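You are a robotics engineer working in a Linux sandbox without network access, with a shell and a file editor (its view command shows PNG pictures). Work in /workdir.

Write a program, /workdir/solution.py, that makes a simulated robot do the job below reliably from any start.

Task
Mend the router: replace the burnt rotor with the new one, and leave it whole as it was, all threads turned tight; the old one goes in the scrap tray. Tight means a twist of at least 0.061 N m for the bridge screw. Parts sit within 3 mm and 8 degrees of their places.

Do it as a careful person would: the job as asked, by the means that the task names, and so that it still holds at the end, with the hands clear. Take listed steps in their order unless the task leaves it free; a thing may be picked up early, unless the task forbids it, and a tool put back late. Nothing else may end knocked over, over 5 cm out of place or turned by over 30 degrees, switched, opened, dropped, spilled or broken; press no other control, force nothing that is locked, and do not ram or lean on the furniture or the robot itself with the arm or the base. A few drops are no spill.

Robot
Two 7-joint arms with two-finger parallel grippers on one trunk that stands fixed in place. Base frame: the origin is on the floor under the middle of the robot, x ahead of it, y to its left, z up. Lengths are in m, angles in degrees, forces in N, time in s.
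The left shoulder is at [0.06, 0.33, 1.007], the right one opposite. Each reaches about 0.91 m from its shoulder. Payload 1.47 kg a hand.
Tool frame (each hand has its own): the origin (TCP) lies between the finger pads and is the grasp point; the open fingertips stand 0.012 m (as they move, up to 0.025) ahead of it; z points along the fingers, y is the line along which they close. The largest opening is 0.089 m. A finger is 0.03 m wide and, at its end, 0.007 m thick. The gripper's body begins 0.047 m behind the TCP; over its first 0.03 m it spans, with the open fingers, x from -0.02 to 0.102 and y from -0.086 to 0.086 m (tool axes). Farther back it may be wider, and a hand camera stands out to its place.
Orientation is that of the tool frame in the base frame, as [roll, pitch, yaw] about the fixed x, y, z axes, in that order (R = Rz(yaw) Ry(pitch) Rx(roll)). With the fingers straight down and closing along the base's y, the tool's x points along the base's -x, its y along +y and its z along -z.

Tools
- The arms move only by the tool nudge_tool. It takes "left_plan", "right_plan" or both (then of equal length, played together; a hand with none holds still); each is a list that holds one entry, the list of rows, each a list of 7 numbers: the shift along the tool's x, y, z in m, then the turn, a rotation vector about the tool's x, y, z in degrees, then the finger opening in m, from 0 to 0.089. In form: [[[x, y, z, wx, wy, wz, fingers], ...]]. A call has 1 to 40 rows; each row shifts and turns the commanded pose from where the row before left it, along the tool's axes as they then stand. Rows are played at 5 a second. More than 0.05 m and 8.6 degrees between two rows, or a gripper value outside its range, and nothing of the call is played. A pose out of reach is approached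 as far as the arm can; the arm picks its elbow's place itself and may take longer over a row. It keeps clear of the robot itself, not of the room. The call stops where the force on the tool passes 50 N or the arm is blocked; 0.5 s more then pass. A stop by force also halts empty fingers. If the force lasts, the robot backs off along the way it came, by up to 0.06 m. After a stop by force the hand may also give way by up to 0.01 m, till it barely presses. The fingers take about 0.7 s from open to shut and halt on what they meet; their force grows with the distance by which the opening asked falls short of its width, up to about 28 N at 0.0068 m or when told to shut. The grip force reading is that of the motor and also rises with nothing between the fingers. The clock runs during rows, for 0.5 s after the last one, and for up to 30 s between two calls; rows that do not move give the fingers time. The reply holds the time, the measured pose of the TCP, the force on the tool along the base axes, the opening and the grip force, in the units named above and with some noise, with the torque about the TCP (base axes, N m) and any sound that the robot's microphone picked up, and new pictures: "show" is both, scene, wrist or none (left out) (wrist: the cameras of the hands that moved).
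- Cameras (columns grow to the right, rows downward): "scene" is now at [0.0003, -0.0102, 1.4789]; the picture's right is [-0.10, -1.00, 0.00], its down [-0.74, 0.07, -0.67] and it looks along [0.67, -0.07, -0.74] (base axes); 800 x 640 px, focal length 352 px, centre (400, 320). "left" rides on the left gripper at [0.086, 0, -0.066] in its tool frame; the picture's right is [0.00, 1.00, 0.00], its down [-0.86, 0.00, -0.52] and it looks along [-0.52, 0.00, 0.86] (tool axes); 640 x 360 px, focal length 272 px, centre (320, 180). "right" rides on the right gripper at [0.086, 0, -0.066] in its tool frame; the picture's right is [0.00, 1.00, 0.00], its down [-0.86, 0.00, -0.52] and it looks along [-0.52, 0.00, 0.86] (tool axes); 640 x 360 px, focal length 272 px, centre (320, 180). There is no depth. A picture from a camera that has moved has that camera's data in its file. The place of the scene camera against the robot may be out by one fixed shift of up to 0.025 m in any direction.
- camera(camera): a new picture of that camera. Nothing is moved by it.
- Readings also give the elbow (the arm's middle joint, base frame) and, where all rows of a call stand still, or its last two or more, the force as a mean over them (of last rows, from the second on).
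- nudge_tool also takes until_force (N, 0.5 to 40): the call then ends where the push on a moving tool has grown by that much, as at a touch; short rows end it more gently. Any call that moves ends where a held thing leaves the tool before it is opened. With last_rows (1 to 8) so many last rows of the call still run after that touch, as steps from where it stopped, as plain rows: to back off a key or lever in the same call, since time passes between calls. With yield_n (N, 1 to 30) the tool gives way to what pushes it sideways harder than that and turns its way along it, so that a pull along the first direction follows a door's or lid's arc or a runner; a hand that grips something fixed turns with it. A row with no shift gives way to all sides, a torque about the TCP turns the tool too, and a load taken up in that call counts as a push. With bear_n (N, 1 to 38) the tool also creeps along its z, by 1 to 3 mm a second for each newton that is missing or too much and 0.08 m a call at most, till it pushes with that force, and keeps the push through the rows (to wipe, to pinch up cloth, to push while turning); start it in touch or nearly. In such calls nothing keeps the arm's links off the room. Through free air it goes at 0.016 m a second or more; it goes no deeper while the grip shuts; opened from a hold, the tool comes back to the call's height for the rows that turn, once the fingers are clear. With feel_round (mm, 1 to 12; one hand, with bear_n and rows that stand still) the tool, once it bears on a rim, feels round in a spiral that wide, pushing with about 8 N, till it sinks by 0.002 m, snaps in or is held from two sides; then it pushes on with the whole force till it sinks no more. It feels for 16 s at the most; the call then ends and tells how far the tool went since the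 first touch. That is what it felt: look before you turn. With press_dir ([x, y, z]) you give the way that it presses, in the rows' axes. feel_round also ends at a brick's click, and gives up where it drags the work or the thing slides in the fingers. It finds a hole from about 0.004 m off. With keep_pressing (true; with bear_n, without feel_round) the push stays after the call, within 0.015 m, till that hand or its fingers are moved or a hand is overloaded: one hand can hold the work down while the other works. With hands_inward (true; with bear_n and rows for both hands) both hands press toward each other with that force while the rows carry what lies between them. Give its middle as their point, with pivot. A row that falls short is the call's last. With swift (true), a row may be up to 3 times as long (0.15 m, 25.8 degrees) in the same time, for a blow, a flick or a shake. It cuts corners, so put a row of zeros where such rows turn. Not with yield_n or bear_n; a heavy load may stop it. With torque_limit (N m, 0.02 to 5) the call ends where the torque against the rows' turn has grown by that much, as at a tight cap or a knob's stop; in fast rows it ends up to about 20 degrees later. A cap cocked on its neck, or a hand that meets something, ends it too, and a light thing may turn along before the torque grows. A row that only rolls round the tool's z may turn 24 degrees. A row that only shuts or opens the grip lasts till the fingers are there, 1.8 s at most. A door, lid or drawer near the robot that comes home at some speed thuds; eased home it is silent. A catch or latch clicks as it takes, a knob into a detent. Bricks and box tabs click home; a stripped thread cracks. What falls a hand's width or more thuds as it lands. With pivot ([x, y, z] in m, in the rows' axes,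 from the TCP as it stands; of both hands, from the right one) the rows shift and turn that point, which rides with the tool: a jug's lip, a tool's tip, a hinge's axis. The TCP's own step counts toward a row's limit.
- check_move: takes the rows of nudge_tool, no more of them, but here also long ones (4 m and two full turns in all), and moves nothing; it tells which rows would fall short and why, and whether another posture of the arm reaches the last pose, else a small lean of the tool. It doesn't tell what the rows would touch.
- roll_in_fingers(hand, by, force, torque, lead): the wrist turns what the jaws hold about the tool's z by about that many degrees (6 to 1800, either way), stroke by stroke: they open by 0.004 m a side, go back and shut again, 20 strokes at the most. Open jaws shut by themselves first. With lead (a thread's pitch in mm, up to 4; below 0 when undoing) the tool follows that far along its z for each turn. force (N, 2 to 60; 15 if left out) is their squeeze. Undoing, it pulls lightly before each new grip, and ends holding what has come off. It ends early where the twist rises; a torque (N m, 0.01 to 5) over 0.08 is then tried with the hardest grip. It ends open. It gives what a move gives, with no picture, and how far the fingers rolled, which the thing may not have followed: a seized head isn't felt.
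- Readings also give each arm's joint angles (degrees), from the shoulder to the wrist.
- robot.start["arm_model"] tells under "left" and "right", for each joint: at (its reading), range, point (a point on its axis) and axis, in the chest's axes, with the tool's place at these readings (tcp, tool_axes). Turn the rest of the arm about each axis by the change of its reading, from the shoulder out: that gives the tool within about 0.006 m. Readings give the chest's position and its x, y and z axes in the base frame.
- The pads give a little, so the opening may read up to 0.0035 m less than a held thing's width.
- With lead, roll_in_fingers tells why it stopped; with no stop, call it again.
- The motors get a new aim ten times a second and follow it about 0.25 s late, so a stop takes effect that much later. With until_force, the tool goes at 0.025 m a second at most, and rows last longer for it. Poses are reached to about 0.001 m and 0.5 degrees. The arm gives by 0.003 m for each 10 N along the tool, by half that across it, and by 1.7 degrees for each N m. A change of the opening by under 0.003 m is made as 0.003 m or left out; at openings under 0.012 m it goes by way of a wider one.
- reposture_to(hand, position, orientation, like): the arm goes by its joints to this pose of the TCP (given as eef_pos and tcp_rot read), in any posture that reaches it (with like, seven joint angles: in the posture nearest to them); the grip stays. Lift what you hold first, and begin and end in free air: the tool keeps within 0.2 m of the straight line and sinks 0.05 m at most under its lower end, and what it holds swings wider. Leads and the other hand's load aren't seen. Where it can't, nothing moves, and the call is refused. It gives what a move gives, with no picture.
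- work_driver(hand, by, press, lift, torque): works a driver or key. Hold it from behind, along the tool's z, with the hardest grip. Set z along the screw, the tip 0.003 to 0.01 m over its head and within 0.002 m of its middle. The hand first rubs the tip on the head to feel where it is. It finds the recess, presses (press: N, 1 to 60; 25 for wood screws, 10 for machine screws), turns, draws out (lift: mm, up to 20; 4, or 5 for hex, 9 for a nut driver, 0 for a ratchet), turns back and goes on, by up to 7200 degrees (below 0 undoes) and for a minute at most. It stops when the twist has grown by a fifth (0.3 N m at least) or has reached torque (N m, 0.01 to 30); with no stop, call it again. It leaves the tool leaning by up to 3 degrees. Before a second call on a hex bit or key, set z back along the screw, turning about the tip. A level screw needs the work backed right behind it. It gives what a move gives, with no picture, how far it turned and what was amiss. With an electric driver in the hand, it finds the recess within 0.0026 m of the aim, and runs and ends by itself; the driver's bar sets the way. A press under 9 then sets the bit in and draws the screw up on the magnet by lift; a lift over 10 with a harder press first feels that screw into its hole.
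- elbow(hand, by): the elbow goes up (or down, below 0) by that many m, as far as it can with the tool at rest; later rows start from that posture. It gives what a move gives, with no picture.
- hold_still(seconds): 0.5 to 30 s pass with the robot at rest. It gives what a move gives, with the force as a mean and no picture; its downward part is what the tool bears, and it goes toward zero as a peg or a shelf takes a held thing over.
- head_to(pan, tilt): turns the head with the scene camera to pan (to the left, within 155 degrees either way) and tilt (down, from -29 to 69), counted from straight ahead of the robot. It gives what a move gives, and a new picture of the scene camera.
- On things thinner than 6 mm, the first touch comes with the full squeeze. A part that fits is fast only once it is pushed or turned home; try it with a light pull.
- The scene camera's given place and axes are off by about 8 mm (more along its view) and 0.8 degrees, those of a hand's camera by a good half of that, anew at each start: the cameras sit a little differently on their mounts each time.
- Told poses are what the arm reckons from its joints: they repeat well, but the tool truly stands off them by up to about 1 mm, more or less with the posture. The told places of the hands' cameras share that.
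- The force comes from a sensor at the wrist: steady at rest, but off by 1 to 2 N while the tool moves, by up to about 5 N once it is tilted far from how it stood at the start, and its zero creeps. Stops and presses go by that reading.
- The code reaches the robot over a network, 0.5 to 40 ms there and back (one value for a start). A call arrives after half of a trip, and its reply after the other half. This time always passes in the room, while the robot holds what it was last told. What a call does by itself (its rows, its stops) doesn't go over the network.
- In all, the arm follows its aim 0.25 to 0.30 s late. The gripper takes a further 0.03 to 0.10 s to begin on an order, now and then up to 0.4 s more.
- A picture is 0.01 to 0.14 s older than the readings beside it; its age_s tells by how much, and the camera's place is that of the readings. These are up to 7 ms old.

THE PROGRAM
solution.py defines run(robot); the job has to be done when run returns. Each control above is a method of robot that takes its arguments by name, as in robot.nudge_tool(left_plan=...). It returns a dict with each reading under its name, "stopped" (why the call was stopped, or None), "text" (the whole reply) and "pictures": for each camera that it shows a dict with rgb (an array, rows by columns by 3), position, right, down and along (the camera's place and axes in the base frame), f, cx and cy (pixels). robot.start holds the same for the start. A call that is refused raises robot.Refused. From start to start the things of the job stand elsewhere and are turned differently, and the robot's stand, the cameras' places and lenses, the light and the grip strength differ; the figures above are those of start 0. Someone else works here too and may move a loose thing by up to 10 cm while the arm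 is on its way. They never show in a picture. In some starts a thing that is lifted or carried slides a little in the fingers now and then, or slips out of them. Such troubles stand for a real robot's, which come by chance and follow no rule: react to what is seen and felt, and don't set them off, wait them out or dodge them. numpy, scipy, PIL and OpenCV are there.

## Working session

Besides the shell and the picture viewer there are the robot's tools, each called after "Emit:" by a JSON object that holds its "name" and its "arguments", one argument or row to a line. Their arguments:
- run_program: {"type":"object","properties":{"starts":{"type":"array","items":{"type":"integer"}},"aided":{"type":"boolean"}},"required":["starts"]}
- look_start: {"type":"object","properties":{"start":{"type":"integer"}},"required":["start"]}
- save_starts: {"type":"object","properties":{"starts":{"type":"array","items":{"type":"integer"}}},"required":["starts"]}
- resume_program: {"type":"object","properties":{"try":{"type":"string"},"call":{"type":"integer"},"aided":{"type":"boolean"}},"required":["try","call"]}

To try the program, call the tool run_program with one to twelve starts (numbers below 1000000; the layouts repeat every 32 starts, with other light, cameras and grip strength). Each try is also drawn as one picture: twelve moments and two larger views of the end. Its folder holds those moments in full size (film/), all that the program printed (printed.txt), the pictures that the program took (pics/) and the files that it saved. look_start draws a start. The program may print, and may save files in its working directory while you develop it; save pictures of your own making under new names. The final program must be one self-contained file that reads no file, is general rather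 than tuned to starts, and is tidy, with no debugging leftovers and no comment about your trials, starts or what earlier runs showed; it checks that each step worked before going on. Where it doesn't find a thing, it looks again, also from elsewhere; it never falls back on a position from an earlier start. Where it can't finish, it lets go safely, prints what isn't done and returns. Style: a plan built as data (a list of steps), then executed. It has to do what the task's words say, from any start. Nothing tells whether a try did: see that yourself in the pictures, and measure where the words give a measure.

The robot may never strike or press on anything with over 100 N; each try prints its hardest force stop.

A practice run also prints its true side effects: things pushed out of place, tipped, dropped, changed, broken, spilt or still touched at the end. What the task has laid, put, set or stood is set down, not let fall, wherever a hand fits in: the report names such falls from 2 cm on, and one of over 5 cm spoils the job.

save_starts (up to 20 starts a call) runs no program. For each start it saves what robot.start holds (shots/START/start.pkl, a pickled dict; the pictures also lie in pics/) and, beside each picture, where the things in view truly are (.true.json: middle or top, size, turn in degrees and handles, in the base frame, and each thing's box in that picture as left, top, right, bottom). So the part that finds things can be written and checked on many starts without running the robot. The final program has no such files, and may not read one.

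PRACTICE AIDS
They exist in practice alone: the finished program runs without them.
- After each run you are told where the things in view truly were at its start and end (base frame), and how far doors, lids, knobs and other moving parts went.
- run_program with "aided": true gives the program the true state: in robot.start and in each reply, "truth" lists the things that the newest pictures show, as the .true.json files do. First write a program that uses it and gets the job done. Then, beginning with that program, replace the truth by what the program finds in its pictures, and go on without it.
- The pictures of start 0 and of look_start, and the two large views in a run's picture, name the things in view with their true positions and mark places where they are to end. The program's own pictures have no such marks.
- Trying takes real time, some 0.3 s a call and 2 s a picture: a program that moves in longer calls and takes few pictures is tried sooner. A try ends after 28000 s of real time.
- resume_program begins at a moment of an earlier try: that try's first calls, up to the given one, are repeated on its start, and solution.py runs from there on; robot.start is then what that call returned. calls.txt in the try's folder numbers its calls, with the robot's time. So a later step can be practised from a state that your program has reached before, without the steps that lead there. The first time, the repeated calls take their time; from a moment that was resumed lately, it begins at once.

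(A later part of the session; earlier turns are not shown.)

Emit:
{"name": "run_program", "arguments": {
  "starts": [17,21,5,6,10,13,15,16,18,19],
  "aided": true
}}

```text
start 17: the program ran to its end; ended at 914 s after 285 calls; force stops 0; side effects: none; picture: runs/041_start17/film.png
truly, at the start (base frame, m): new rotor middle [0.679, -0.031, 0.8], turned 107.0 degrees; router cap middle [0.649, 0.044, 0.856], turned -81.0 degrees; scrap tray inside top [0.586, -0.282, 0.744], turned -101.0 degrees; scrap tray middle [0.586, -0.282, 0.754], turned -101.0 degrees; hex screwdriver middle [0.732, -0.166, 0.808], turned -81.0 degrees
truly, at the end (base frame, m): new rotor middle [0.589, -0.273, 0.761], turned 169.0 degrees; brush ring middle [0.565, 0.219, 0.751], turned -82.0 degrees; bearing bridge middle [0.461, 0.028, 0.751], turned -82.0 degrees; bridge screw middle [0.457, 0.051, 0.751], turned 143.0 degrees; bridge screw middle [0.464, 0.005, 0.75], turned 146.0 degrees; router cap middle [0.505, 0.124, 0.778], turned -81.0 degrees; burnt rotor middle [0.612, -0.317, 0.761], turned -11.0 degrees; scrap tray inside top [0.592, -0.29, 0.744], turned -101.0 degrees
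injected cap step 1 h 58
! 1 t59 the cap has slipped from the fingers
injected brush ring step 7 h 36
! 7 t453 the brush ring has slipped from the fingers
! 8 t570 the burnt rotor does not lie in the tray
! 9 t639 the new rotor has moved
! 9 t644 the new rotor has gone
! 9 t690 the fingers met something on their way round the new rotor
! 9 t734 the fingers met something on their way round the new rotor
! 9 t780 stopped in row 20 (left hand): the arm was blocked; the commanded pose
! 9 t822 stopped in row 19 (left hand): the arm was blocked (forearm on somethi
! 9 t863 stopped in row 18 (left hand): the arm was blocked (forearm on somethi
! 9 t904 stopped in row 14 (left hand): the arm was blocked; the commanded pose
Could not put the new rotor in: stopped in row 14 (left hand): the arm was blocked; the commanded pose is now the measured one.
Not done: put the new rotor in; put the brush ring on; put the bridge on; run the first screw in; run the second screw in; tighten the first screw; tighten the second screw; put the driver back; put the cap on; press the cap home; take the hands away
end: t 914.5 calls 285 pictures 65

start 21: the program ran to its end; ended at 2020 s after 870 calls; force stops 0; side effects: none; picture: runs/041_start21/film.png
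truly, at the start (base frame, m): new rotor middle [0.509, -0.047, 0.8], turned 51.0 degrees; router cap middle [0.549, 0.044, 0.856], turned -81.0 degrees; scrap tray inside top [0.478, -0.267, 0.744], turned -95.0 degrees; scrap tray middle [0.478, -0.267, 0.754], turned -95.0 degrees; hex screwdriver middle [0.632, -0.166, 0.808], turned -81.0 degrees
truly, at the end (base frame, m): router cap middle [0.549, 0.044, 0.857], turned -81.0 degrees; burnt rotor middle [0.479, -0.262, 0.762], turned 175.0 degrees; scrap tray inside top [0.478, -0.267, 0.744], turned -95.0 degrees; scrap tray middle [0.478, -0.267, 0.754], turned -95.0 degrees
! 7 t381 stopped in row 9 (left hand): the held thing left the tool; the comman
! 7 t426 stopped in row 9 (left hand): the held thing left the tool; the comman
injected new rotor step 9 h 106
! 9 t520 the new rotor has slipped from the fingers
injected bridge step 11 h 144
! 11 t661 the bridge has slipped from the fingers
The router is mended.
end: t 2020.2 calls 870 pictures 60

start 5: the program ran to its end; ended at 1146 s after 376 calls; force stops 0; side effects: none; picture: runs/041_start5/film.png
truly, at the start (base frame, m): new rotor middle [0.662, -0.008, 0.8], turned -144.0 degrees; router cap middle [0.549, -0.006, 0.856], turned -81.0 degrees; scrap tray inside top [0.466, -0.197, 0.744], turned -111.0 degrees; scrap tray middle [0.466, -0.197, 0.754], turned -111.0 degrees; hex screwdriver middle [0.632, -0.215, 0.808], turned -81.0 degrees
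truly, at the end (base frame, m): router cap middle [0.549, -0.006, 0.857], turned -81.0 degrees; burnt rotor middle [0.472, -0.193, 0.761], turned -22.0 degrees; scrap tray inside top [0.466, -0.197, 0.744], turned -111.0 degrees
injected new rotor step 9 h 95
! 9 t465 the new rotor has slipped from the fingers
injected brush ring step 10 h 145
! 10 t572 the brush ring has slipped from the fingers
The router is mended.
end: t 1145.8 calls 376 pictures 55

start 6: the program ran to its end; ended at 1168 s after 363 calls; force stops 0; side effects: none; picture: runs/041_start6/film.png
truly, at the start (base frame, m): new rotor middle [0.582, 0.232, 0.8], turned -122.0 degrees; router cap middle [0.649, -0.006, 0.856], turned -81.0 degrees; scrap tray inside top [0.51, -0.213, 0.744], turned -72.0 degrees; scrap tray middle [0.51, -0.213, 0.754], turned -72.0 degrees
truly, at the end (base frame, m): router cap middle [0.649, -0.006, 0.857], turned -81.0 degrees; burnt rotor middle [0.512, -0.207, 0.761], turned 18.0 degrees; scrap tray inside top [0.51, -0.213, 0.744], turned -72.0 degrees
injected cap step 1 h 97
! 1 t50 the cap has slipped from the fingers
injected brush ring step 7 h 48
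! 7 t445 the brush ring has slipped from the fingers
The router is mended.
end: t 1168.2 calls 363 pictures 53

start 10: the program ran to its end; ended at 1068 s after 327 calls; force stops 0; side effects: none; picture: runs/041_start10/film.png
truly, at the start (base frame, m): new rotor middle [0.453, 0.293, 0.8], turned -13.0 degrees; router cap middle [0.549, 0.044, 0.856], turned -81.0 degrees; scrap tray inside top [0.467, -0.169, 0.744], turned -70.0 degrees; scrap tray middle [0.467, -0.169, 0.754], turned -70.0 degrees; hex screwdriver middle [0.632, -0.166, 0.808], turned -81.0 degrees
truly, at the end (base frame, m): new rotor middle [0.549, 0.044, 0.81], turned 167.0 degrees; brush ring middle [0.549, 0.044, 0.835], turned -81.0 degrees; bearing bridge middle [0.549, 0.043, 0.858], turned -81.0 degrees; bridge screw middle [0.545, 0.067, 0.854], turned 137.0 degrees; bridge screw middle [0.552, 0.021, 0.854], turned 119.0 degrees; router cap middle [0.404, 0.1, 0.778], turned -81.0 degrees; burnt rotor middle [0.465, -0.162, 0.762], turned -161.0 degrees; scrap tray inside top [0.467, -0.169, 0.744], turned -70.0 degrees
injected burnt rotor step 8 h 93
! 8 t419 the burnt rotor has slipped from the fingers
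injected driver step 14 h 127
! 14 t925 the driver has slipped from the fingers
! 14 t981 the fingers met something on their way round the driver
! 14 t1023 the fingers met something on their way round the driver
! 14 t1033 the left hand fell short of its goal
! 14 t1040 the left hand fell short of its goal
! 14 t1047 the left hand fell short of its goal
! 14 t1054 the left hand fell short of its goal
! 14 t1061 the left hand fell short of its goal
Could not tighten the first screw: the left hand fell short of its goal.
Not done: tighten the first screw; tighten the second screw; put the driver back; put the cap on; press the cap home; take the hands away
end: t 1067.6 calls 327 pictures 53

start 13: the program ran to its end; ended at 2195 s after 1028 calls; force stops 0; side effects: none; picture: runs/041_start13/film.png
truly, at the start (base frame, m): new rotor middle [0.553, 0.067, 0.8], turned -163.0 degrees; router cap middle [0.649, -0.006, 0.856], turned -81.0 degrees; scrap tray inside top [0.571, -0.226, 0.744], turned -108.0 degrees; scrap tray middle [0.571, -0.226, 0.754], turned -108.0 degrees
truly, at the end (base frame, m): new rotor middle [0.649, -0.006, 0.81], turned 44.0 degrees; brush ring middle [0.649, -0.006, 0.835], turned -81.0 degrees; bearing bridge middle [0.649, -0.007, 0.858], turned -80.0 degrees; bridge screw middle [0.645, 0.017, 0.854], turned 112.0 degrees; bridge screw middle [0.652, -0.029, 0.854], turned 112.0 degrees; router cap middle [0.473, 0.121, 0.778], turned -81.0 degrees; burnt rotor middle [0.569, -0.222, 0.761], turned 168.0 degrees; scrap tray inside top [0.571, -0.226, 0.744], turned -108.0 degrees
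injected new rotor step 9 h 63
! 9 t472 the new rotor has slipped from the fingers
injected bridge step 11 h 61
! 11 t614 the bridge has slipped from the fingers
! 14 t995 the right hand fell short of its goal
! 15 t1062 the right hand fell short of its goal
! 16 t1107 the right hand fell short of its goal
! 16 t1262 the driver does not go in
! 16 t1418 the driver does not go in
! 16 t1574 the driver does not go in
! 16 t1732 the driver does not go in
! 16 t1742 the right hand fell short of its goal
! 16 t1753 the right hand fell short of its goal
! 16 t1764 the right hand fell short of its goal
Could not put the driver back: the right hand fell short of its goal.
Not done: put the driver back; put the cap on; press the cap home; take the hands away
end: t 2194.7 calls 1028 pictures 50

start 15: the program ran to its end; ended at 1179 s after 373 calls; force stops 0; side effects: none; picture: runs/041_start15/film.png
truly, at the start (base frame, m): new rotor middle [0.48, 0.246, 0.8], turned 160.0 degrees; router cap middle [0.549, 0.094, 0.856], turned -81.0 degrees; scrap tray inside top [0.463, -0.138, 0.744], turned -50.0 degrees; hex screwdriver middle [0.632, -0.115, 0.808], turned -81.0 degrees; scrap tray middle [0.463, -0.138, 0.754], turned -50.0 degrees
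truly, at the end (base frame, m): router cap middle [0.549, 0.094, 0.857], turned -81.0 degrees; burnt rotor middle [0.462, -0.131, 0.761], turned 41.0 degrees; scrap tray inside top [0.464, -0.138, 0.744], turned -50.0 degrees
injected brush ring step 10 h 72
! 10 t529 the brush ring has slipped from the fingers
injected cap step 17 h 94
! 17 t1083 the cap has slipped from the fingers
The router is mended.
end: t 1178.9 calls 373 pictures 56

start 16: the program ran to its end; ended at 1094 s after 360 calls; force stops 0; side effects: rt driver is still touched; picture: runs/041_start16/film.png
truly, at the start (base frame, m): new rotor middle [0.775, 0.088, 0.8], turned -48.0 degrees; router cap middle [0.649, 0.044, 0.856], turned -81.0 degrees; scrap tray inside top [0.549, -0.183, 0.744], turned -72.0 degrees; scrap tray middle [0.549, -0.183, 0.754], turned -72.0 degrees
truly, at the end (base frame, m): new rotor middle [0.648, 0.044, 0.81], turned -63.0 degrees; brush ring middle [0.648, 0.044, 0.835], turned -81.0 degrees; bearing bridge middle [0.649, 0.044, 0.858], turned -81.0 degrees; bridge screw middle [0.645, 0.067, 0.854], turned 126.0 degrees; bridge screw middle [0.652, 0.021, 0.854], turned 118.0 degrees; router cap middle [0.505, 0.124, 0.778], turned -81.0 degrees; burnt rotor middle [0.544, -0.176, 0.761], turned -162.0 degrees; scrap tray inside top [0.549, -0.183, 0.744], turned -72.0 degrees; hex screwdriver middle [0.736, -0.168, 1.008], turned -168.0 degrees; scrap tray middle [0.549, -0.183, 0.754], turned -72.0 degrees
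injected brush ring step 7 h 41
! 7 t390 the brush ring has slipped from the fingers
injected driver step 14 h 154
! 14 t919 the driver has slipped from the fingers
! 14 t992 the right hand fell short of its goal
! 14 t999 the right hand fell short of its goal
! 14 t1006 the right hand fell short of its goal
! 14 t1014 the right hand fell short of its goal
! 14 t1022 the right hand fell short of its goal
! 14 t1026 the right hand fell short of its goal
! 14 t1031 the right hand fell short of its goal
Could not tighten the first screw: the right hand fell short of its goal.
Not done: tighten the first screw; tighten the second screw; put the driver back; put the cap on; press the cap home; take the hands away
end: t 1094.0 calls 360 pictures 44

start 18: the program ran to its end; ended at 621 s after 206 calls; force stops 0; side effects: none; picture: runs/041_start18/film.png
truly, at the start (base frame, m): new rotor middle [0.537, 0.064, 0.8], turned 91.0 degrees; router cap middle [0.599, -0.006, 0.856], turned -81.0 degrees; scrap tray inside top [0.486, -0.323, 0.744], turned -75.0 degrees
truly, at the end (base frame, m): new rotor middle [0.455, 0.019, 0.757], turned -99.0 degrees; brush ring middle [0.503, 0.214, 0.751], turned -81.0 degrees; bearing bridge middle [0.41, 0.0, 0.751], turned -67.0 degrees; bridge screw middle [0.4, 0.021, 0.751], turned -170.0 degrees; bridge screw middle [0.419, -0.022, 0.751], turned 167.0 degrees; router cap middle [0.409, 0.156, 0.778], turned -141.0 degrees; burnt rotor middle [0.489, -0.314, 0.761], turned 15.0 degrees; scrap tray inside top [0.486, -0.323, 0.744], turned -75.0 degrees; scrap tray middle [0.486, -0.323, 0.754], turned -75.0 degrees
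injected new rotor step 9 h 114
! 9 t476 the new rotor has slipped from the fingers
! 9 t519 the fingers met something on their way round the new rotor
! 9 t563 the fingers met something on their way round the new rotor
! 9 t576 the left hand fell short of its goal
! 9 t585 the left hand fell short of its goal
! 9 t595 the left hand fell short of its goal
! 9 t605 the left hand fell short of its goal
! 9 t614 the left hand fell short of its goal
Could not put the new rotor in: the left hand fell short of its goal.
Not done: put the new rotor in; put the brush ring on; put the bridge on; run the first screw in; run the second screw in; tighten the first screw; tighten the second screw; put the driver back; put the cap on; press the cap home; take the hands away
end: t 620.8 calls 206 pictures 35

start 19: the program ran to its end; ended at 899 s after 311 calls; force stops 0; side effects: none; picture: runs/041_start19/film.png
truly, at the start (base frame, m): new rotor middle [0.74, 0.065, 0.8], turned 47.0 degrees; router cap middle [0.649, 0.044, 0.856], turned -81.0 degrees; scrap tray inside top [0.583, -0.256, 0.744], turned -84.0 degrees
truly, at the end (base frame, m): new rotor middle [0.648, 0.044, 0.81], turned 47.0 degrees; brush ring middle [0.649, 0.044, 0.835], turned -81.0 degrees; bearing bridge middle [0.453, 0.032, 0.751], turned -81.0 degrees; bridge screw middle [0.45, 0.054, 0.75], turned 153.0 degrees; bridge screw middle [0.487, 0.024, 0.743], turned 131.0 degrees; router cap middle [0.505, 0.124, 0.778], turned -78.0 degrees; burnt rotor middle [0.583, -0.253, 0.761], turned -175.0 degrees; scrap tray inside top [0.583, -0.256, 0.744], turned -84.0 degrees
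injected cap step 1 h 87
! 1 t50 the cap has slipped from the fingers
injected bridge step 11 h 154
! 11 t604 the bridge has slipped from the fingers
! 11 t648 the fingers met something on their way round the bridge
! 11 t689 the fingers met something on their way round the bridge
! 11 t730 the fingers met something on their way round the bridge
! 11 t772 the fingers met something on their way round the bridge
! 11 t812 the fingers met something on their way round the bridge
! 11 t851 the fingers met something on their way round the bridge
! 11 t890 the fingers met something on their way round the bridge
Could not put the bridge on: the fingers met something on their way round the bridge.
Not done: put the bridge on; run the first screw in; run the second screw in; tighten the first screw; tighten the second screw; put the driver back; put the cap on; press the cap home; take the hands away
end: t 899.2 calls 311 pictures 80
```

```bash
cd /workdir; ls; wc -l src/*.py; ls runs 2>/dev/null | tail -3; cat build.py
```

```text
build.py
cal.py
core.py
d1.py
d2.py
dv.py
dv2.py
dv3.py
ed.py
harness.py
lay.py
lg.py
lib.py
m12L.npy
m14L.npy
m17L.npy
m2L.npy
m7L.npy
m8R.npy
m9L.npy
mk.sh
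mont.py
old
ov.py
pics
pm.py
runs
shots
sl.py
solution.py
src
start0
t.py
tw.py
v
vis.py
x1.py
x12L.npy
x14L.npy
x17L.npy
x2.py
x2L.npy
x3.py
x4.py
x5.py
x6.py
x7.py
x7L.npy
x8R.npy
x9L.npy
  214 src/a_base.py
  211 src/b_vision.py
  185 src/c_hand.py
  698 src/d_job.py
 1308 total
041_start21
041_start5
041_start6
"""build.py final | build.py [last=N] [resume=RUN:STEP] [extra=file]"""
import sys,glob,base64,re
src=''.join(open(f).read() for f in sorted(glob.glob('/workdir/src/*.py')))
o=dict(a.split('=') for a in sys.argv[1:] if '=' in a)
if 'final' not in sys.argv:
    first,blob=0,None
    if 'resume' in o:
        run,step=o['resume'].split(':'); first=int(o.get('first',step)); d=sorted(glob.glob(f'/workdir/runs/{run}*'))[0]
        blob=base64.b64encode(open(f'{d}/s{int(step):02d}.pk','rb').read())
        print(d,[l for l in open(d+'/log.txt') if l.startswith(f'=== {step} ')][0])
    if 'extra' in o: src+='\n\n'+open(o['extra']).read()
    src+=open('/workdir/harness.py').read()+f'_FIRST,_LAST,_RESUME={first},{o.get("last")},{blob!r}\n'+'_DROPS=%r\n_AUTO=%s\n'%({int(k.split(':')[0]):int(k.split(':')[1]) for k in o.get('drop','').split(',') if k},o.get('auto'))
open('/workdir/solution.py','w').write(src)
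compile(src,'solution.py','exec')
```

```bash
cd /workdir; cat src/a_base.py
```

```text
"""Mends the router: swaps its burnt rotor for the new one and builds it up again.

The left hand takes the router apart and puts it together; the right hand tightens the bridge
screws with the hex driver. Shapes are in millimetres, everything else in metres and degrees.
A frame is a 4 x 4 matrix; a hand's pose is [x, y, z, yaw, lean].
"""
from contextlib import suppress
from dataclasses import dataclass
from itertools import product

import cv2
import numpy as np
from scipy.ndimage import map_coordinates, maximum_filter
from scipy.spatial.transform import Rotation


class Trouble(Exception):
    """A step did not work out."""


# ---------------------------------------------------------------- geometry

MM = 0.001
UP = np.array([0.0, 0.0, 1.0])
LEVEL = np.array([1.0, 1.0, 0.0])
SAME = np.eye(4)


def heading(yaw):
    return np.array([np.cos(np.radians(yaw)), np.sin(np.radians(yaw)), 0.0])


def bearing(vector):
    return np.degrees(np.arctan2(vector[1], vector[0]))


def nearest(angle, to, period=360):
    return angle + period * round((to - angle) / period)


def frame(point=(0, 0, 0), turn=(0, 0, 0)):
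    """The frame at a point, turned by a rotation vector."""
    matrix = np.eye(4)
    matrix[:3, :3] = cv2.Rodrigues(np.radians(np.array(turn, float)))[0]
    matrix[:3, 3] = point
    return matrix


def upright(point, yaw=0.0):
    return frame(point, yaw * UP)


def apply(matrix, points):
    return np.asarray(points, float) @ matrix[:3, :3].T + matrix[:3, 3]


def origin(matrix):
    return matrix[:3, 3].copy()


def yaw_of(matrix, near=160, period=360):
    return nearest(bearing(matrix[:3, 1]) - 90, near, period)


def toppled(matrix):
    return matrix[2, 2] < 0.7


def inverse(matrix):
    return np.linalg.inv(matrix)


def moved(place, change, about):
    """The place after a change that is given in a frame riding with it."""
    return place @ about @ change @ inverse(about)


def pose(point, yaw, lean=0.0):
    """Fingers down at lean 0; the camera sits behind the yaw's heading, a lean tips the fingers along it."""
    return np.array([*point, yaw, lean], float)


def raised(goal, height):
    return goal + np.r_[height * UP, 0, 0]


def tool_frame(goal):
    return upright(goal[:3], goal[3]) @ frame(turn=(0, 180 - goal[4], 0))


def pose_with(local, point, yaw, lean=0.0):
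    """The pose that brings a point of the tool frame to a point in the room."""
    return pose(point - apply(tool_frame(pose((0, 0, 0), yaw, lean)), local), yaw, lean)


# ---------------------------------------------------------------- the things

def box(half_x, half_y, bottom, top, x=0, y=0, corner=0.3):
    return corner, x, y, half_x, half_y, bottom, top


def cylinder(radius, bottom, top, x=0, y=0):
    return box(radius, radius, bottom, top, x, y, radius)


def lifted(shape, height):
    return [(*solid[:5], solid[5] + height, solid[6] + height) for solid in shape]


def circle(radius, count=8):
    return [radius * heading(360 * i / count)[:2] for i in range(count)]


def lying(along, height, tilt=90):
    """The frame of a toppled thing, with the point of its axis that is so far along at a height over the origin."""
    return frame(height * MM * UP, (tilt, 0, 0)) @ frame(-along * MM * UP)


BOTH = (-1, 1)
STANDING = (-70, 40)      # the hand's leans between which it can stand a thing on the bench


@dataclass(eq=False)
class Thing:
    """Its frame has the origin at its foot, and y along the line on which the fingers close on it."""
    name: str
    shape: list
    marks: list          # (colour, weight, height, spots): what it looks like from afar
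    radius: float
    period: int = 0      # turn after which it looks the same; 0 if it is round
    postures: tuple = (SAME,)      # its frame over the bench as it stands, and as it lies when it has toppled
    seat: float = 0.0    # height of its foot over the bench when it is in its place
    grip: float = 0.0    # height of the grip over its foot
    depth: float = 0.0   # how far ahead of the TCP the pads take it
    width: float = 0.0
    leans: tuple = (-10, 10)       # between which the hand can put it in
    pull: float = 10.0   # N that it may take to lift it
    entry: float = 0.0   # height over its seat from which on it can catch
    guided: float = 0.0  # height over its seat under which it is guided, and may be pushed
    home: float = 0.003  # height over its seat under which nothing else can stop it

    @property
    def height(self):
        return max(solid[6] for solid in self.shape) * MM

    def grip_point(self, place):
        return apply(place, self.grip * UP)

    def turned_like(self, place, former):
        """Of the frames in which it looks the same, the one that is turned least from a former one."""
        yaw = yaw_of(place, yaw_of(former), self.period) if self.period else yaw_of(former)
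        return place if toppled(place) else place @ frame(turn=(yaw - yaw_of(place)) * UP)


SCREW_SPAN = 0.023
BASE = ([box(61.7, 50, 0, 7.2, corner=5), cylinder(41, 7.2, 30.3), cylinder(32.9, 30.3, 78)]
        + [cylinder(4.1, 7.7, 8.7, 52 * i, 40 * j) for i in BOTH for j in BOTH])
HOUSING = BASE + [cylinder(29.1, 78, 83)] + [cylinder(5.1, 83, 112, 23 * i) for i in BOTH]
ROTOR_SHAPE = [cylinder(3.9, 0, 119), cylinder(12, 18, 29), cylinder(17.1, 29, 67), cylinder(13.7, 67, 69),
               cylinder(11.3, 83, 99.3)]
ROTOR = dict(radius=0.018, seat=0.010, grip=0.091, depth=0.017, width=0.0228, leans=STANDING, pull=8, entry=0.074,
             guided=0.06, home=0.007)

CAP = Thing('cap', [cylinder(32.9, 0.6, 51.5), cylinder(30, 51.5, 57.7), cylinder(20, 57.7, 73.6)],
            [('green', 1, 20, circle(24)), ('green', 1, 60, circle(14)), ('green', -1, 40, circle(70))],
            radius=0.034, postures=(SAME, lying(35, 33)), seat=0.078, grip=0.030, depth=0.010, width=0.066, pull=30,
            entry=0.052, guided=0.02, home=0.015)
BRIDGE = Thing('bridge', [box(28.1, 9.2, 6, 13.3, corner=6), cylinder(11.9, 6, 22.4), cylinder(9.4, 22.4, 22.4),
                          cylinder(4.3, 22.4, 22.4)],
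               [('grey', 1, 22, circle(8)), ('bench', -1, 13, [(x, y) for x in (-24, -16, 16, 24) for y in (-5, 5)]),
                ('bench', 1, 8, circle(48))],
               radius=0.028, period=180, postures=(SAME, lying(11, 11, 76)), seat=0.107, grip=0.014, depth=0.016,
               width=0.024, pull=18, entry=0.018)
RING = Thing('brush ring', [cylinder(28.9, 0, 9.5), cylinder(14.7, 9.5, 9.5)]
             + [box(5.9, 7.1, 9.5, 22.2, 0, 21 * i) for i in BOTH],
             [('grey', 1, 9, [(15 * i, 15 * j) for i in BOTH for j in BOTH]), ('brass', 1, 21, [(0, -21), (0, 21)]),
              ('bench', 0.5, 5, circle(50))],
             radius=0.03, period=180, seat=0.084, grip=0.016, depth=0.0145, width=0.056,
             entry=0.028, guided=0.0255, home=0.008)
NEW_ROTOR = Thing('new rotor', ROTOR_SHAPE,
                  [('copper', 1, 73, circle(5, 4)), ('copper', 1, 92, circle(5, 4)), ('copper', -1, 85, circle(40)),
                   ('copper', -0.5, 10, circle(20))], postures=(SAME, lying(82, 17)), **ROTOR)
OLD_ROTOR = Thing('burnt rotor', ROTOR_SHAPE,
                  [('black', 1, height, circle(5, 4)) for height in (24, 46, 70, 92)]
                  + [('black', -1, height, circle(30)) for height in (5, 58, 111)], postures=(SAME, lying(58, 19)), **ROTOR)
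ROTORS = NEW_ROTOR, OLD_ROTOR
DRIVER = Thing('driver', [cylinder(2, 0, 46), cylinder(9.5, 46, 52), cylinder(12, 52, 107.5)],
               [('yellow', 1, 60, circle(5, 4)), ('yellow', 1, 100, circle(5, 4)), ('yellow', -1, 80, circle(35))],
               radius=0.014, postures=(frame(0.014 * UP), lying(80, 12)), seat=0.014, grip=0.084, depth=0.008,
               width=0.025, leans=(-65, -15), entry=0.032, guided=0.04, home=0.015)
TRAY = Thing('scrap tray', [box(84, 44, 0, 28, corner=6)],
             [('red', 1, 16, [(x, y) for x in range(-72, 73, 24) for y in (-32, 0, 32)]),
              ('red', -1, 16, [(x, 62 * i) for x in (-60, 0, 60) for i in BOTH] + [(-102, 0), (102, 0)])],
             radius=0.095, period=180)
BODY = Thing('housing', HOUSING, [], radius=0.045)
ROUTER = Thing('router', BASE + lifted(CAP.shape, CAP.seat / MM),
               [('green', 1, 115, circle(18)), ('blue', 1, 7, [(x * i, 36 * j) for x in (44, 54) for i in BOTH for j in BOTH]),
                ('blue', -0.5, 7, [(x, 62 * j) for x in (-45, 45) for j in BOTH]), ('green', -1, 115, circle(70))],
               radius=0.045, period=180)

# Middle and spread of log(red / green), log(blue / green) and log(green), counted from the bench's.
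COLOURS = {
    'bench': ((0, 0, 0), (0.08, 0.07, 0.7)),
    'green': ((-0.03, -0.5, 0), (0.13, 0.2, 0.9)),
    'blue': ((-0.03, 0.32, -0.35), (0.13, 0.12, 0.7)),
    'red': ((1.1, 0.04, -0.75), (0.35, 0.17, 0.9)),
    'copper': ((0.65, -0.42, -0.4), (0.22, 0.2, 0.9)),
    'brass': ((0.48, -0.58, -0.1), (0.17, 0.2, 0.8)),
    'yellow': ((0.52, -1.2, -0.1), (0.25, 0.4, 0.9)),
    'grey': ((0.21, 0.1, 0.2), (0.09, 0.11, 0.7)),
    'black': ((0.25, 0.05, -1.3), (0.25, 0.25, 0.6)),
}
```

```bash
cd /workdir; cat src/c_hand.py
```

```text
# ---------------------------------------------------------------- moving

WIDE, SHUT = 0.089, 0.0
FINGER = 0.025       # from the TCP to the tips of shut fingers


def finger_shape(opening):
    return [box(17, 14, -60, 27, 0, i * (opening / MM / 2 + 13)) for i in BOTH]


def hand_balls(opening):
    """Balls (x, y, z, radius; mm, tool frame) that cover the fingers, the gripper, its camera and the wrist."""
    half = opening / MM / 2
    return np.array([(x, i * (half + out), z, 9) for i in BOTH for x in (-7, 7) for z, out in ((17, 2), (0, 4))]
                    + [(0, i * (half + 14), -24, 18) for i in BOTH] + [(0, y, -56, 22) for y in range(-64, 65, 32)]
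                    + [(x, 0, -68, 25) for x in (45, 80)] + [(0, 0, z, 55) for z in range(-260, -120, 40)])


def distance(shape, points):
    """How far the points are from a shape, in its frame."""
    gaps = []
    for corner, x, y, half_x, half_y, bottom, top in shape:
        beyond = np.maximum(np.abs(points[:, :2] - (x, y)) - (half_x - corner, half_y - corner), 0)
        aside = np.maximum(np.linalg.norm(beyond, axis=1) - corner, 0)
        gaps.append(np.hypot(aside, points[:, 2] - np.clip(points[:, 2], bottom, top)))
    return np.min(gaps, 0)


def pads_frame(thing, held):
    """In the tool's frame: midway between the pads, with z along the held thing and y along the closing line."""
    foot, axis = origin(held), held[:3, 2]
    middle = foot + axis * (axis @ (thing.depth * UP - foot))
    return frame(middle * (1, 0, 1), (0, np.degrees(np.arctan2(axis[0], axis[2])), 0))


class Hand:
    """One arm. Rows count from the pose last commanded, so it keeps that pose: as goal and as the frame aim."""

    def __init__(self, robot, side):
        self.robot, self.side, self.reply = robot, side, robot.start
        sign = 1 if side == 'left' else -1
        self.shoulder = np.array([0.06, 0.33 * sign, 1.007])
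        self.middle_yaw = 160 * sign
        self.rest = pose((0.3, 0.42 * sign - 0.04, 1.08), 0)
        self.mount = self.close_mount = np.eye(4)      # the camera's, for the bench and for the load
        self.load = self.held = None                   # the carried thing, and its frame in the tool's
        self.width = self.last_lean = 0.0              # the opening on the load, and the lean when it was last seen
        self.opening, self.heard = WIDE, ''
        self.goal = pose(self.position, self.middle_yaw + sign * self.read('joint angles')[6])
        self.resync()

    def read(self, name):
        return np.array(self.reply[f'{self.side}_{name}'], float)

    @property
    def position(self):
        return self.read('eef_pos')

    @property
    def tool(self):
        return frame(self.position, Rotation.from_euler('xyz', self.read('tcp_rot'), True).as_rotvec(True))

    @property
    def carried(self):
        return self.tool @ self.held

    @property
    def gripping(self):
        return abs(self.read('opening') - self.width) < 0.004

    @property
    def hang(self):
        """How far the fingers or the load may reach down under the TCP."""
        return max(0.04, np.linalg.norm(origin(self.held)) if self.load else 0)

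    @property
    def upright_lean(self):
        """The lean at which the load stands upright."""
        across, _, along = self.held[:3, 2]
        return np.degrees(np.arctan2(-across, -along))

    def carry_pose(self, point, yaw):
        """The pose that stands the load upright on a point."""
        return pose_with(origin(self.held), point, nearest(yaw, self.middle_yaw), self.upright_lean)

    def offset(self, place):
        """Where the load's foot is in a frame."""
        return origin(inverse(place) @ self.carried)

    def resync(self):
        self.aim = self.tool
        yaw, fingers = yaw_of(self.aim, self.goal[3]), self.aim[:3, 2]
        self.goal = pose(self.position, yaw, np.degrees(np.arctan2(fingers @ heading(yaw), -fingers[2])))

    def spare_reach(self, goal):
        """How much farther the arm could stretch at this pose."""
        x, y, z = apply(inverse(tool_frame(goal)), self.shoulder)
        return 0.645 - np.hypot(np.hypot(x, y) - 0.076, z + 0.247)

    def ease(self, goals):
        """Zero for poses well within the arm's reach and the wrist's turn and bend, and less the more they strain it."""
        spares = [(self.spare_reach(goal), (172 - abs(goal[3] - self.middle_yaw)) * MM,
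                   0.1 * (0.65 - tool_frame(goal)[:3, 2] @ heading(bearing(self.shoulder - goal[:3])))) for goal in goals]
        return 3 * min(np.min(spares) - 0.01, 0)

    def within_reach(self, goal, spare=0.0):
        """The pose, drawn in toward the shoulder as far as the reach asks for."""
        inward = np.r_[heading(bearing(self.shoulder - goal[:3])), 0, 0]
        poses = (goal + way * inward for way in np.arange(0, 0.4, MM))
        return next((near for near in poses if self.spare_reach(near) >= spare), goal)

    def row(self, goal, opening=None):
        self.goal = goal
        self.opening = self.opening if opening is None else opening
        step = inverse(self.aim) @ tool_frame(goal)
        shift, turn = origin(step).round(4), Rotation.from_matrix(step[:3, :3]).as_rotvec(True).round(2)
        self.aim = self.aim @ frame(shift, turn)
        return [*shift.tolist(), *turn.tolist(), float(self.opening)]

    def rows(self, goal, step):
        """Rows along the straight way to the goal, drawn in where it leaves the reach."""
        way = goal - self.goal
        count = int(np.linalg.norm(way[:3]) / step + np.linalg.norm(way[3:]) / 8.3 - 1e-6) + 1
        spare = min(self.spare_reach(self.goal), self.spare_reach(goal), 0.01) - MM
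        return [self.row(self.within_reach(between, spare)) for between in np.linspace(self.goal, goal, count + 1)[1:]]

    def play(self, rows, **options):
        """Plays the rows and tells whether a touch that was asked for ended them."""
        for first in range(0, len(rows), 40):
            try:
                self.reply = self.robot.nudge_tool(**{f'{self.side}_plan': [rows[first:first + 40]]}, **options)
                stop = self.reply['stopped']
            except self.robot.Refused as refusal:
                stop = f'refused: {refusal}'
            self.heard += str(self.reply.get('heard') or '')
            if stop and 'as much as was asked' in stop:
                return True
            if stop:
                self.resync()
                raise Trouble(stop)
            if self.load and not self.gripping:
                raise Trouble(f'the {self.load.name} has slipped from the fingers')
        return False

    def move(self, *goals, step=0.04, still=1):
        for _ in range(2):
            rows = [row for goal in goals for row in self.rows(goal, step)]
            self.play(rows + [self.row(self.goal) for _ in range(still)])
            if np.linalg.norm(apply(self.tool - self.aim, 0.1 * np.eye(4, 3)), axis=1).max() < 0.004:
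                return
            self.resync()
            goals = goals[-1:]
        raise Trouble(f'the {self.side} hand fell short of its goal')

    def settle(self):
        """At rest in free air, the readings take out what error has crept into the aim."""
        self.aim[:3, 3] += 0.3 * (self.position - origin(self.aim))

    def rise_to(self, goal):
        """The pose straight over the present one that is at least as high as the goal."""
        return self.within_reach(raised(self.goal, max(goal[2] - self.goal[2], 0)))

    def feel(self, rise, force, step=MM):
        """Goes straight up or down till the force has grown by so much, and tells whether it has."""
        touched = self.play(self.rows(raised(self.goal, rise), step), until_force=force)
        if touched:
            self.goal = raised(self.goal, self.position[2] - self.goal[2])
            self.aim[2, 3] = self.goal[2]
        return touched

    def fingers(self, opening):
        """Opens or shuts the fingers and returns the opening that they reach."""
        self.play([self.row(self.goal, opening) for _ in range(4)])
        return self.read('opening')

    def let_go(self, gap=0.018):
        self.load = None
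        self.fingers(min(self.read('opening') + gap, WIDE))

    def look(self, screens=(), mount=None):
        shot = self.robot.camera(camera=self.side)['pictures'][self.side]
        fingers = finger_shape(self.read('opening')), self.tool
        return Picture(shot, self.mount if mount is None else mount, [fingers, *screens])
```

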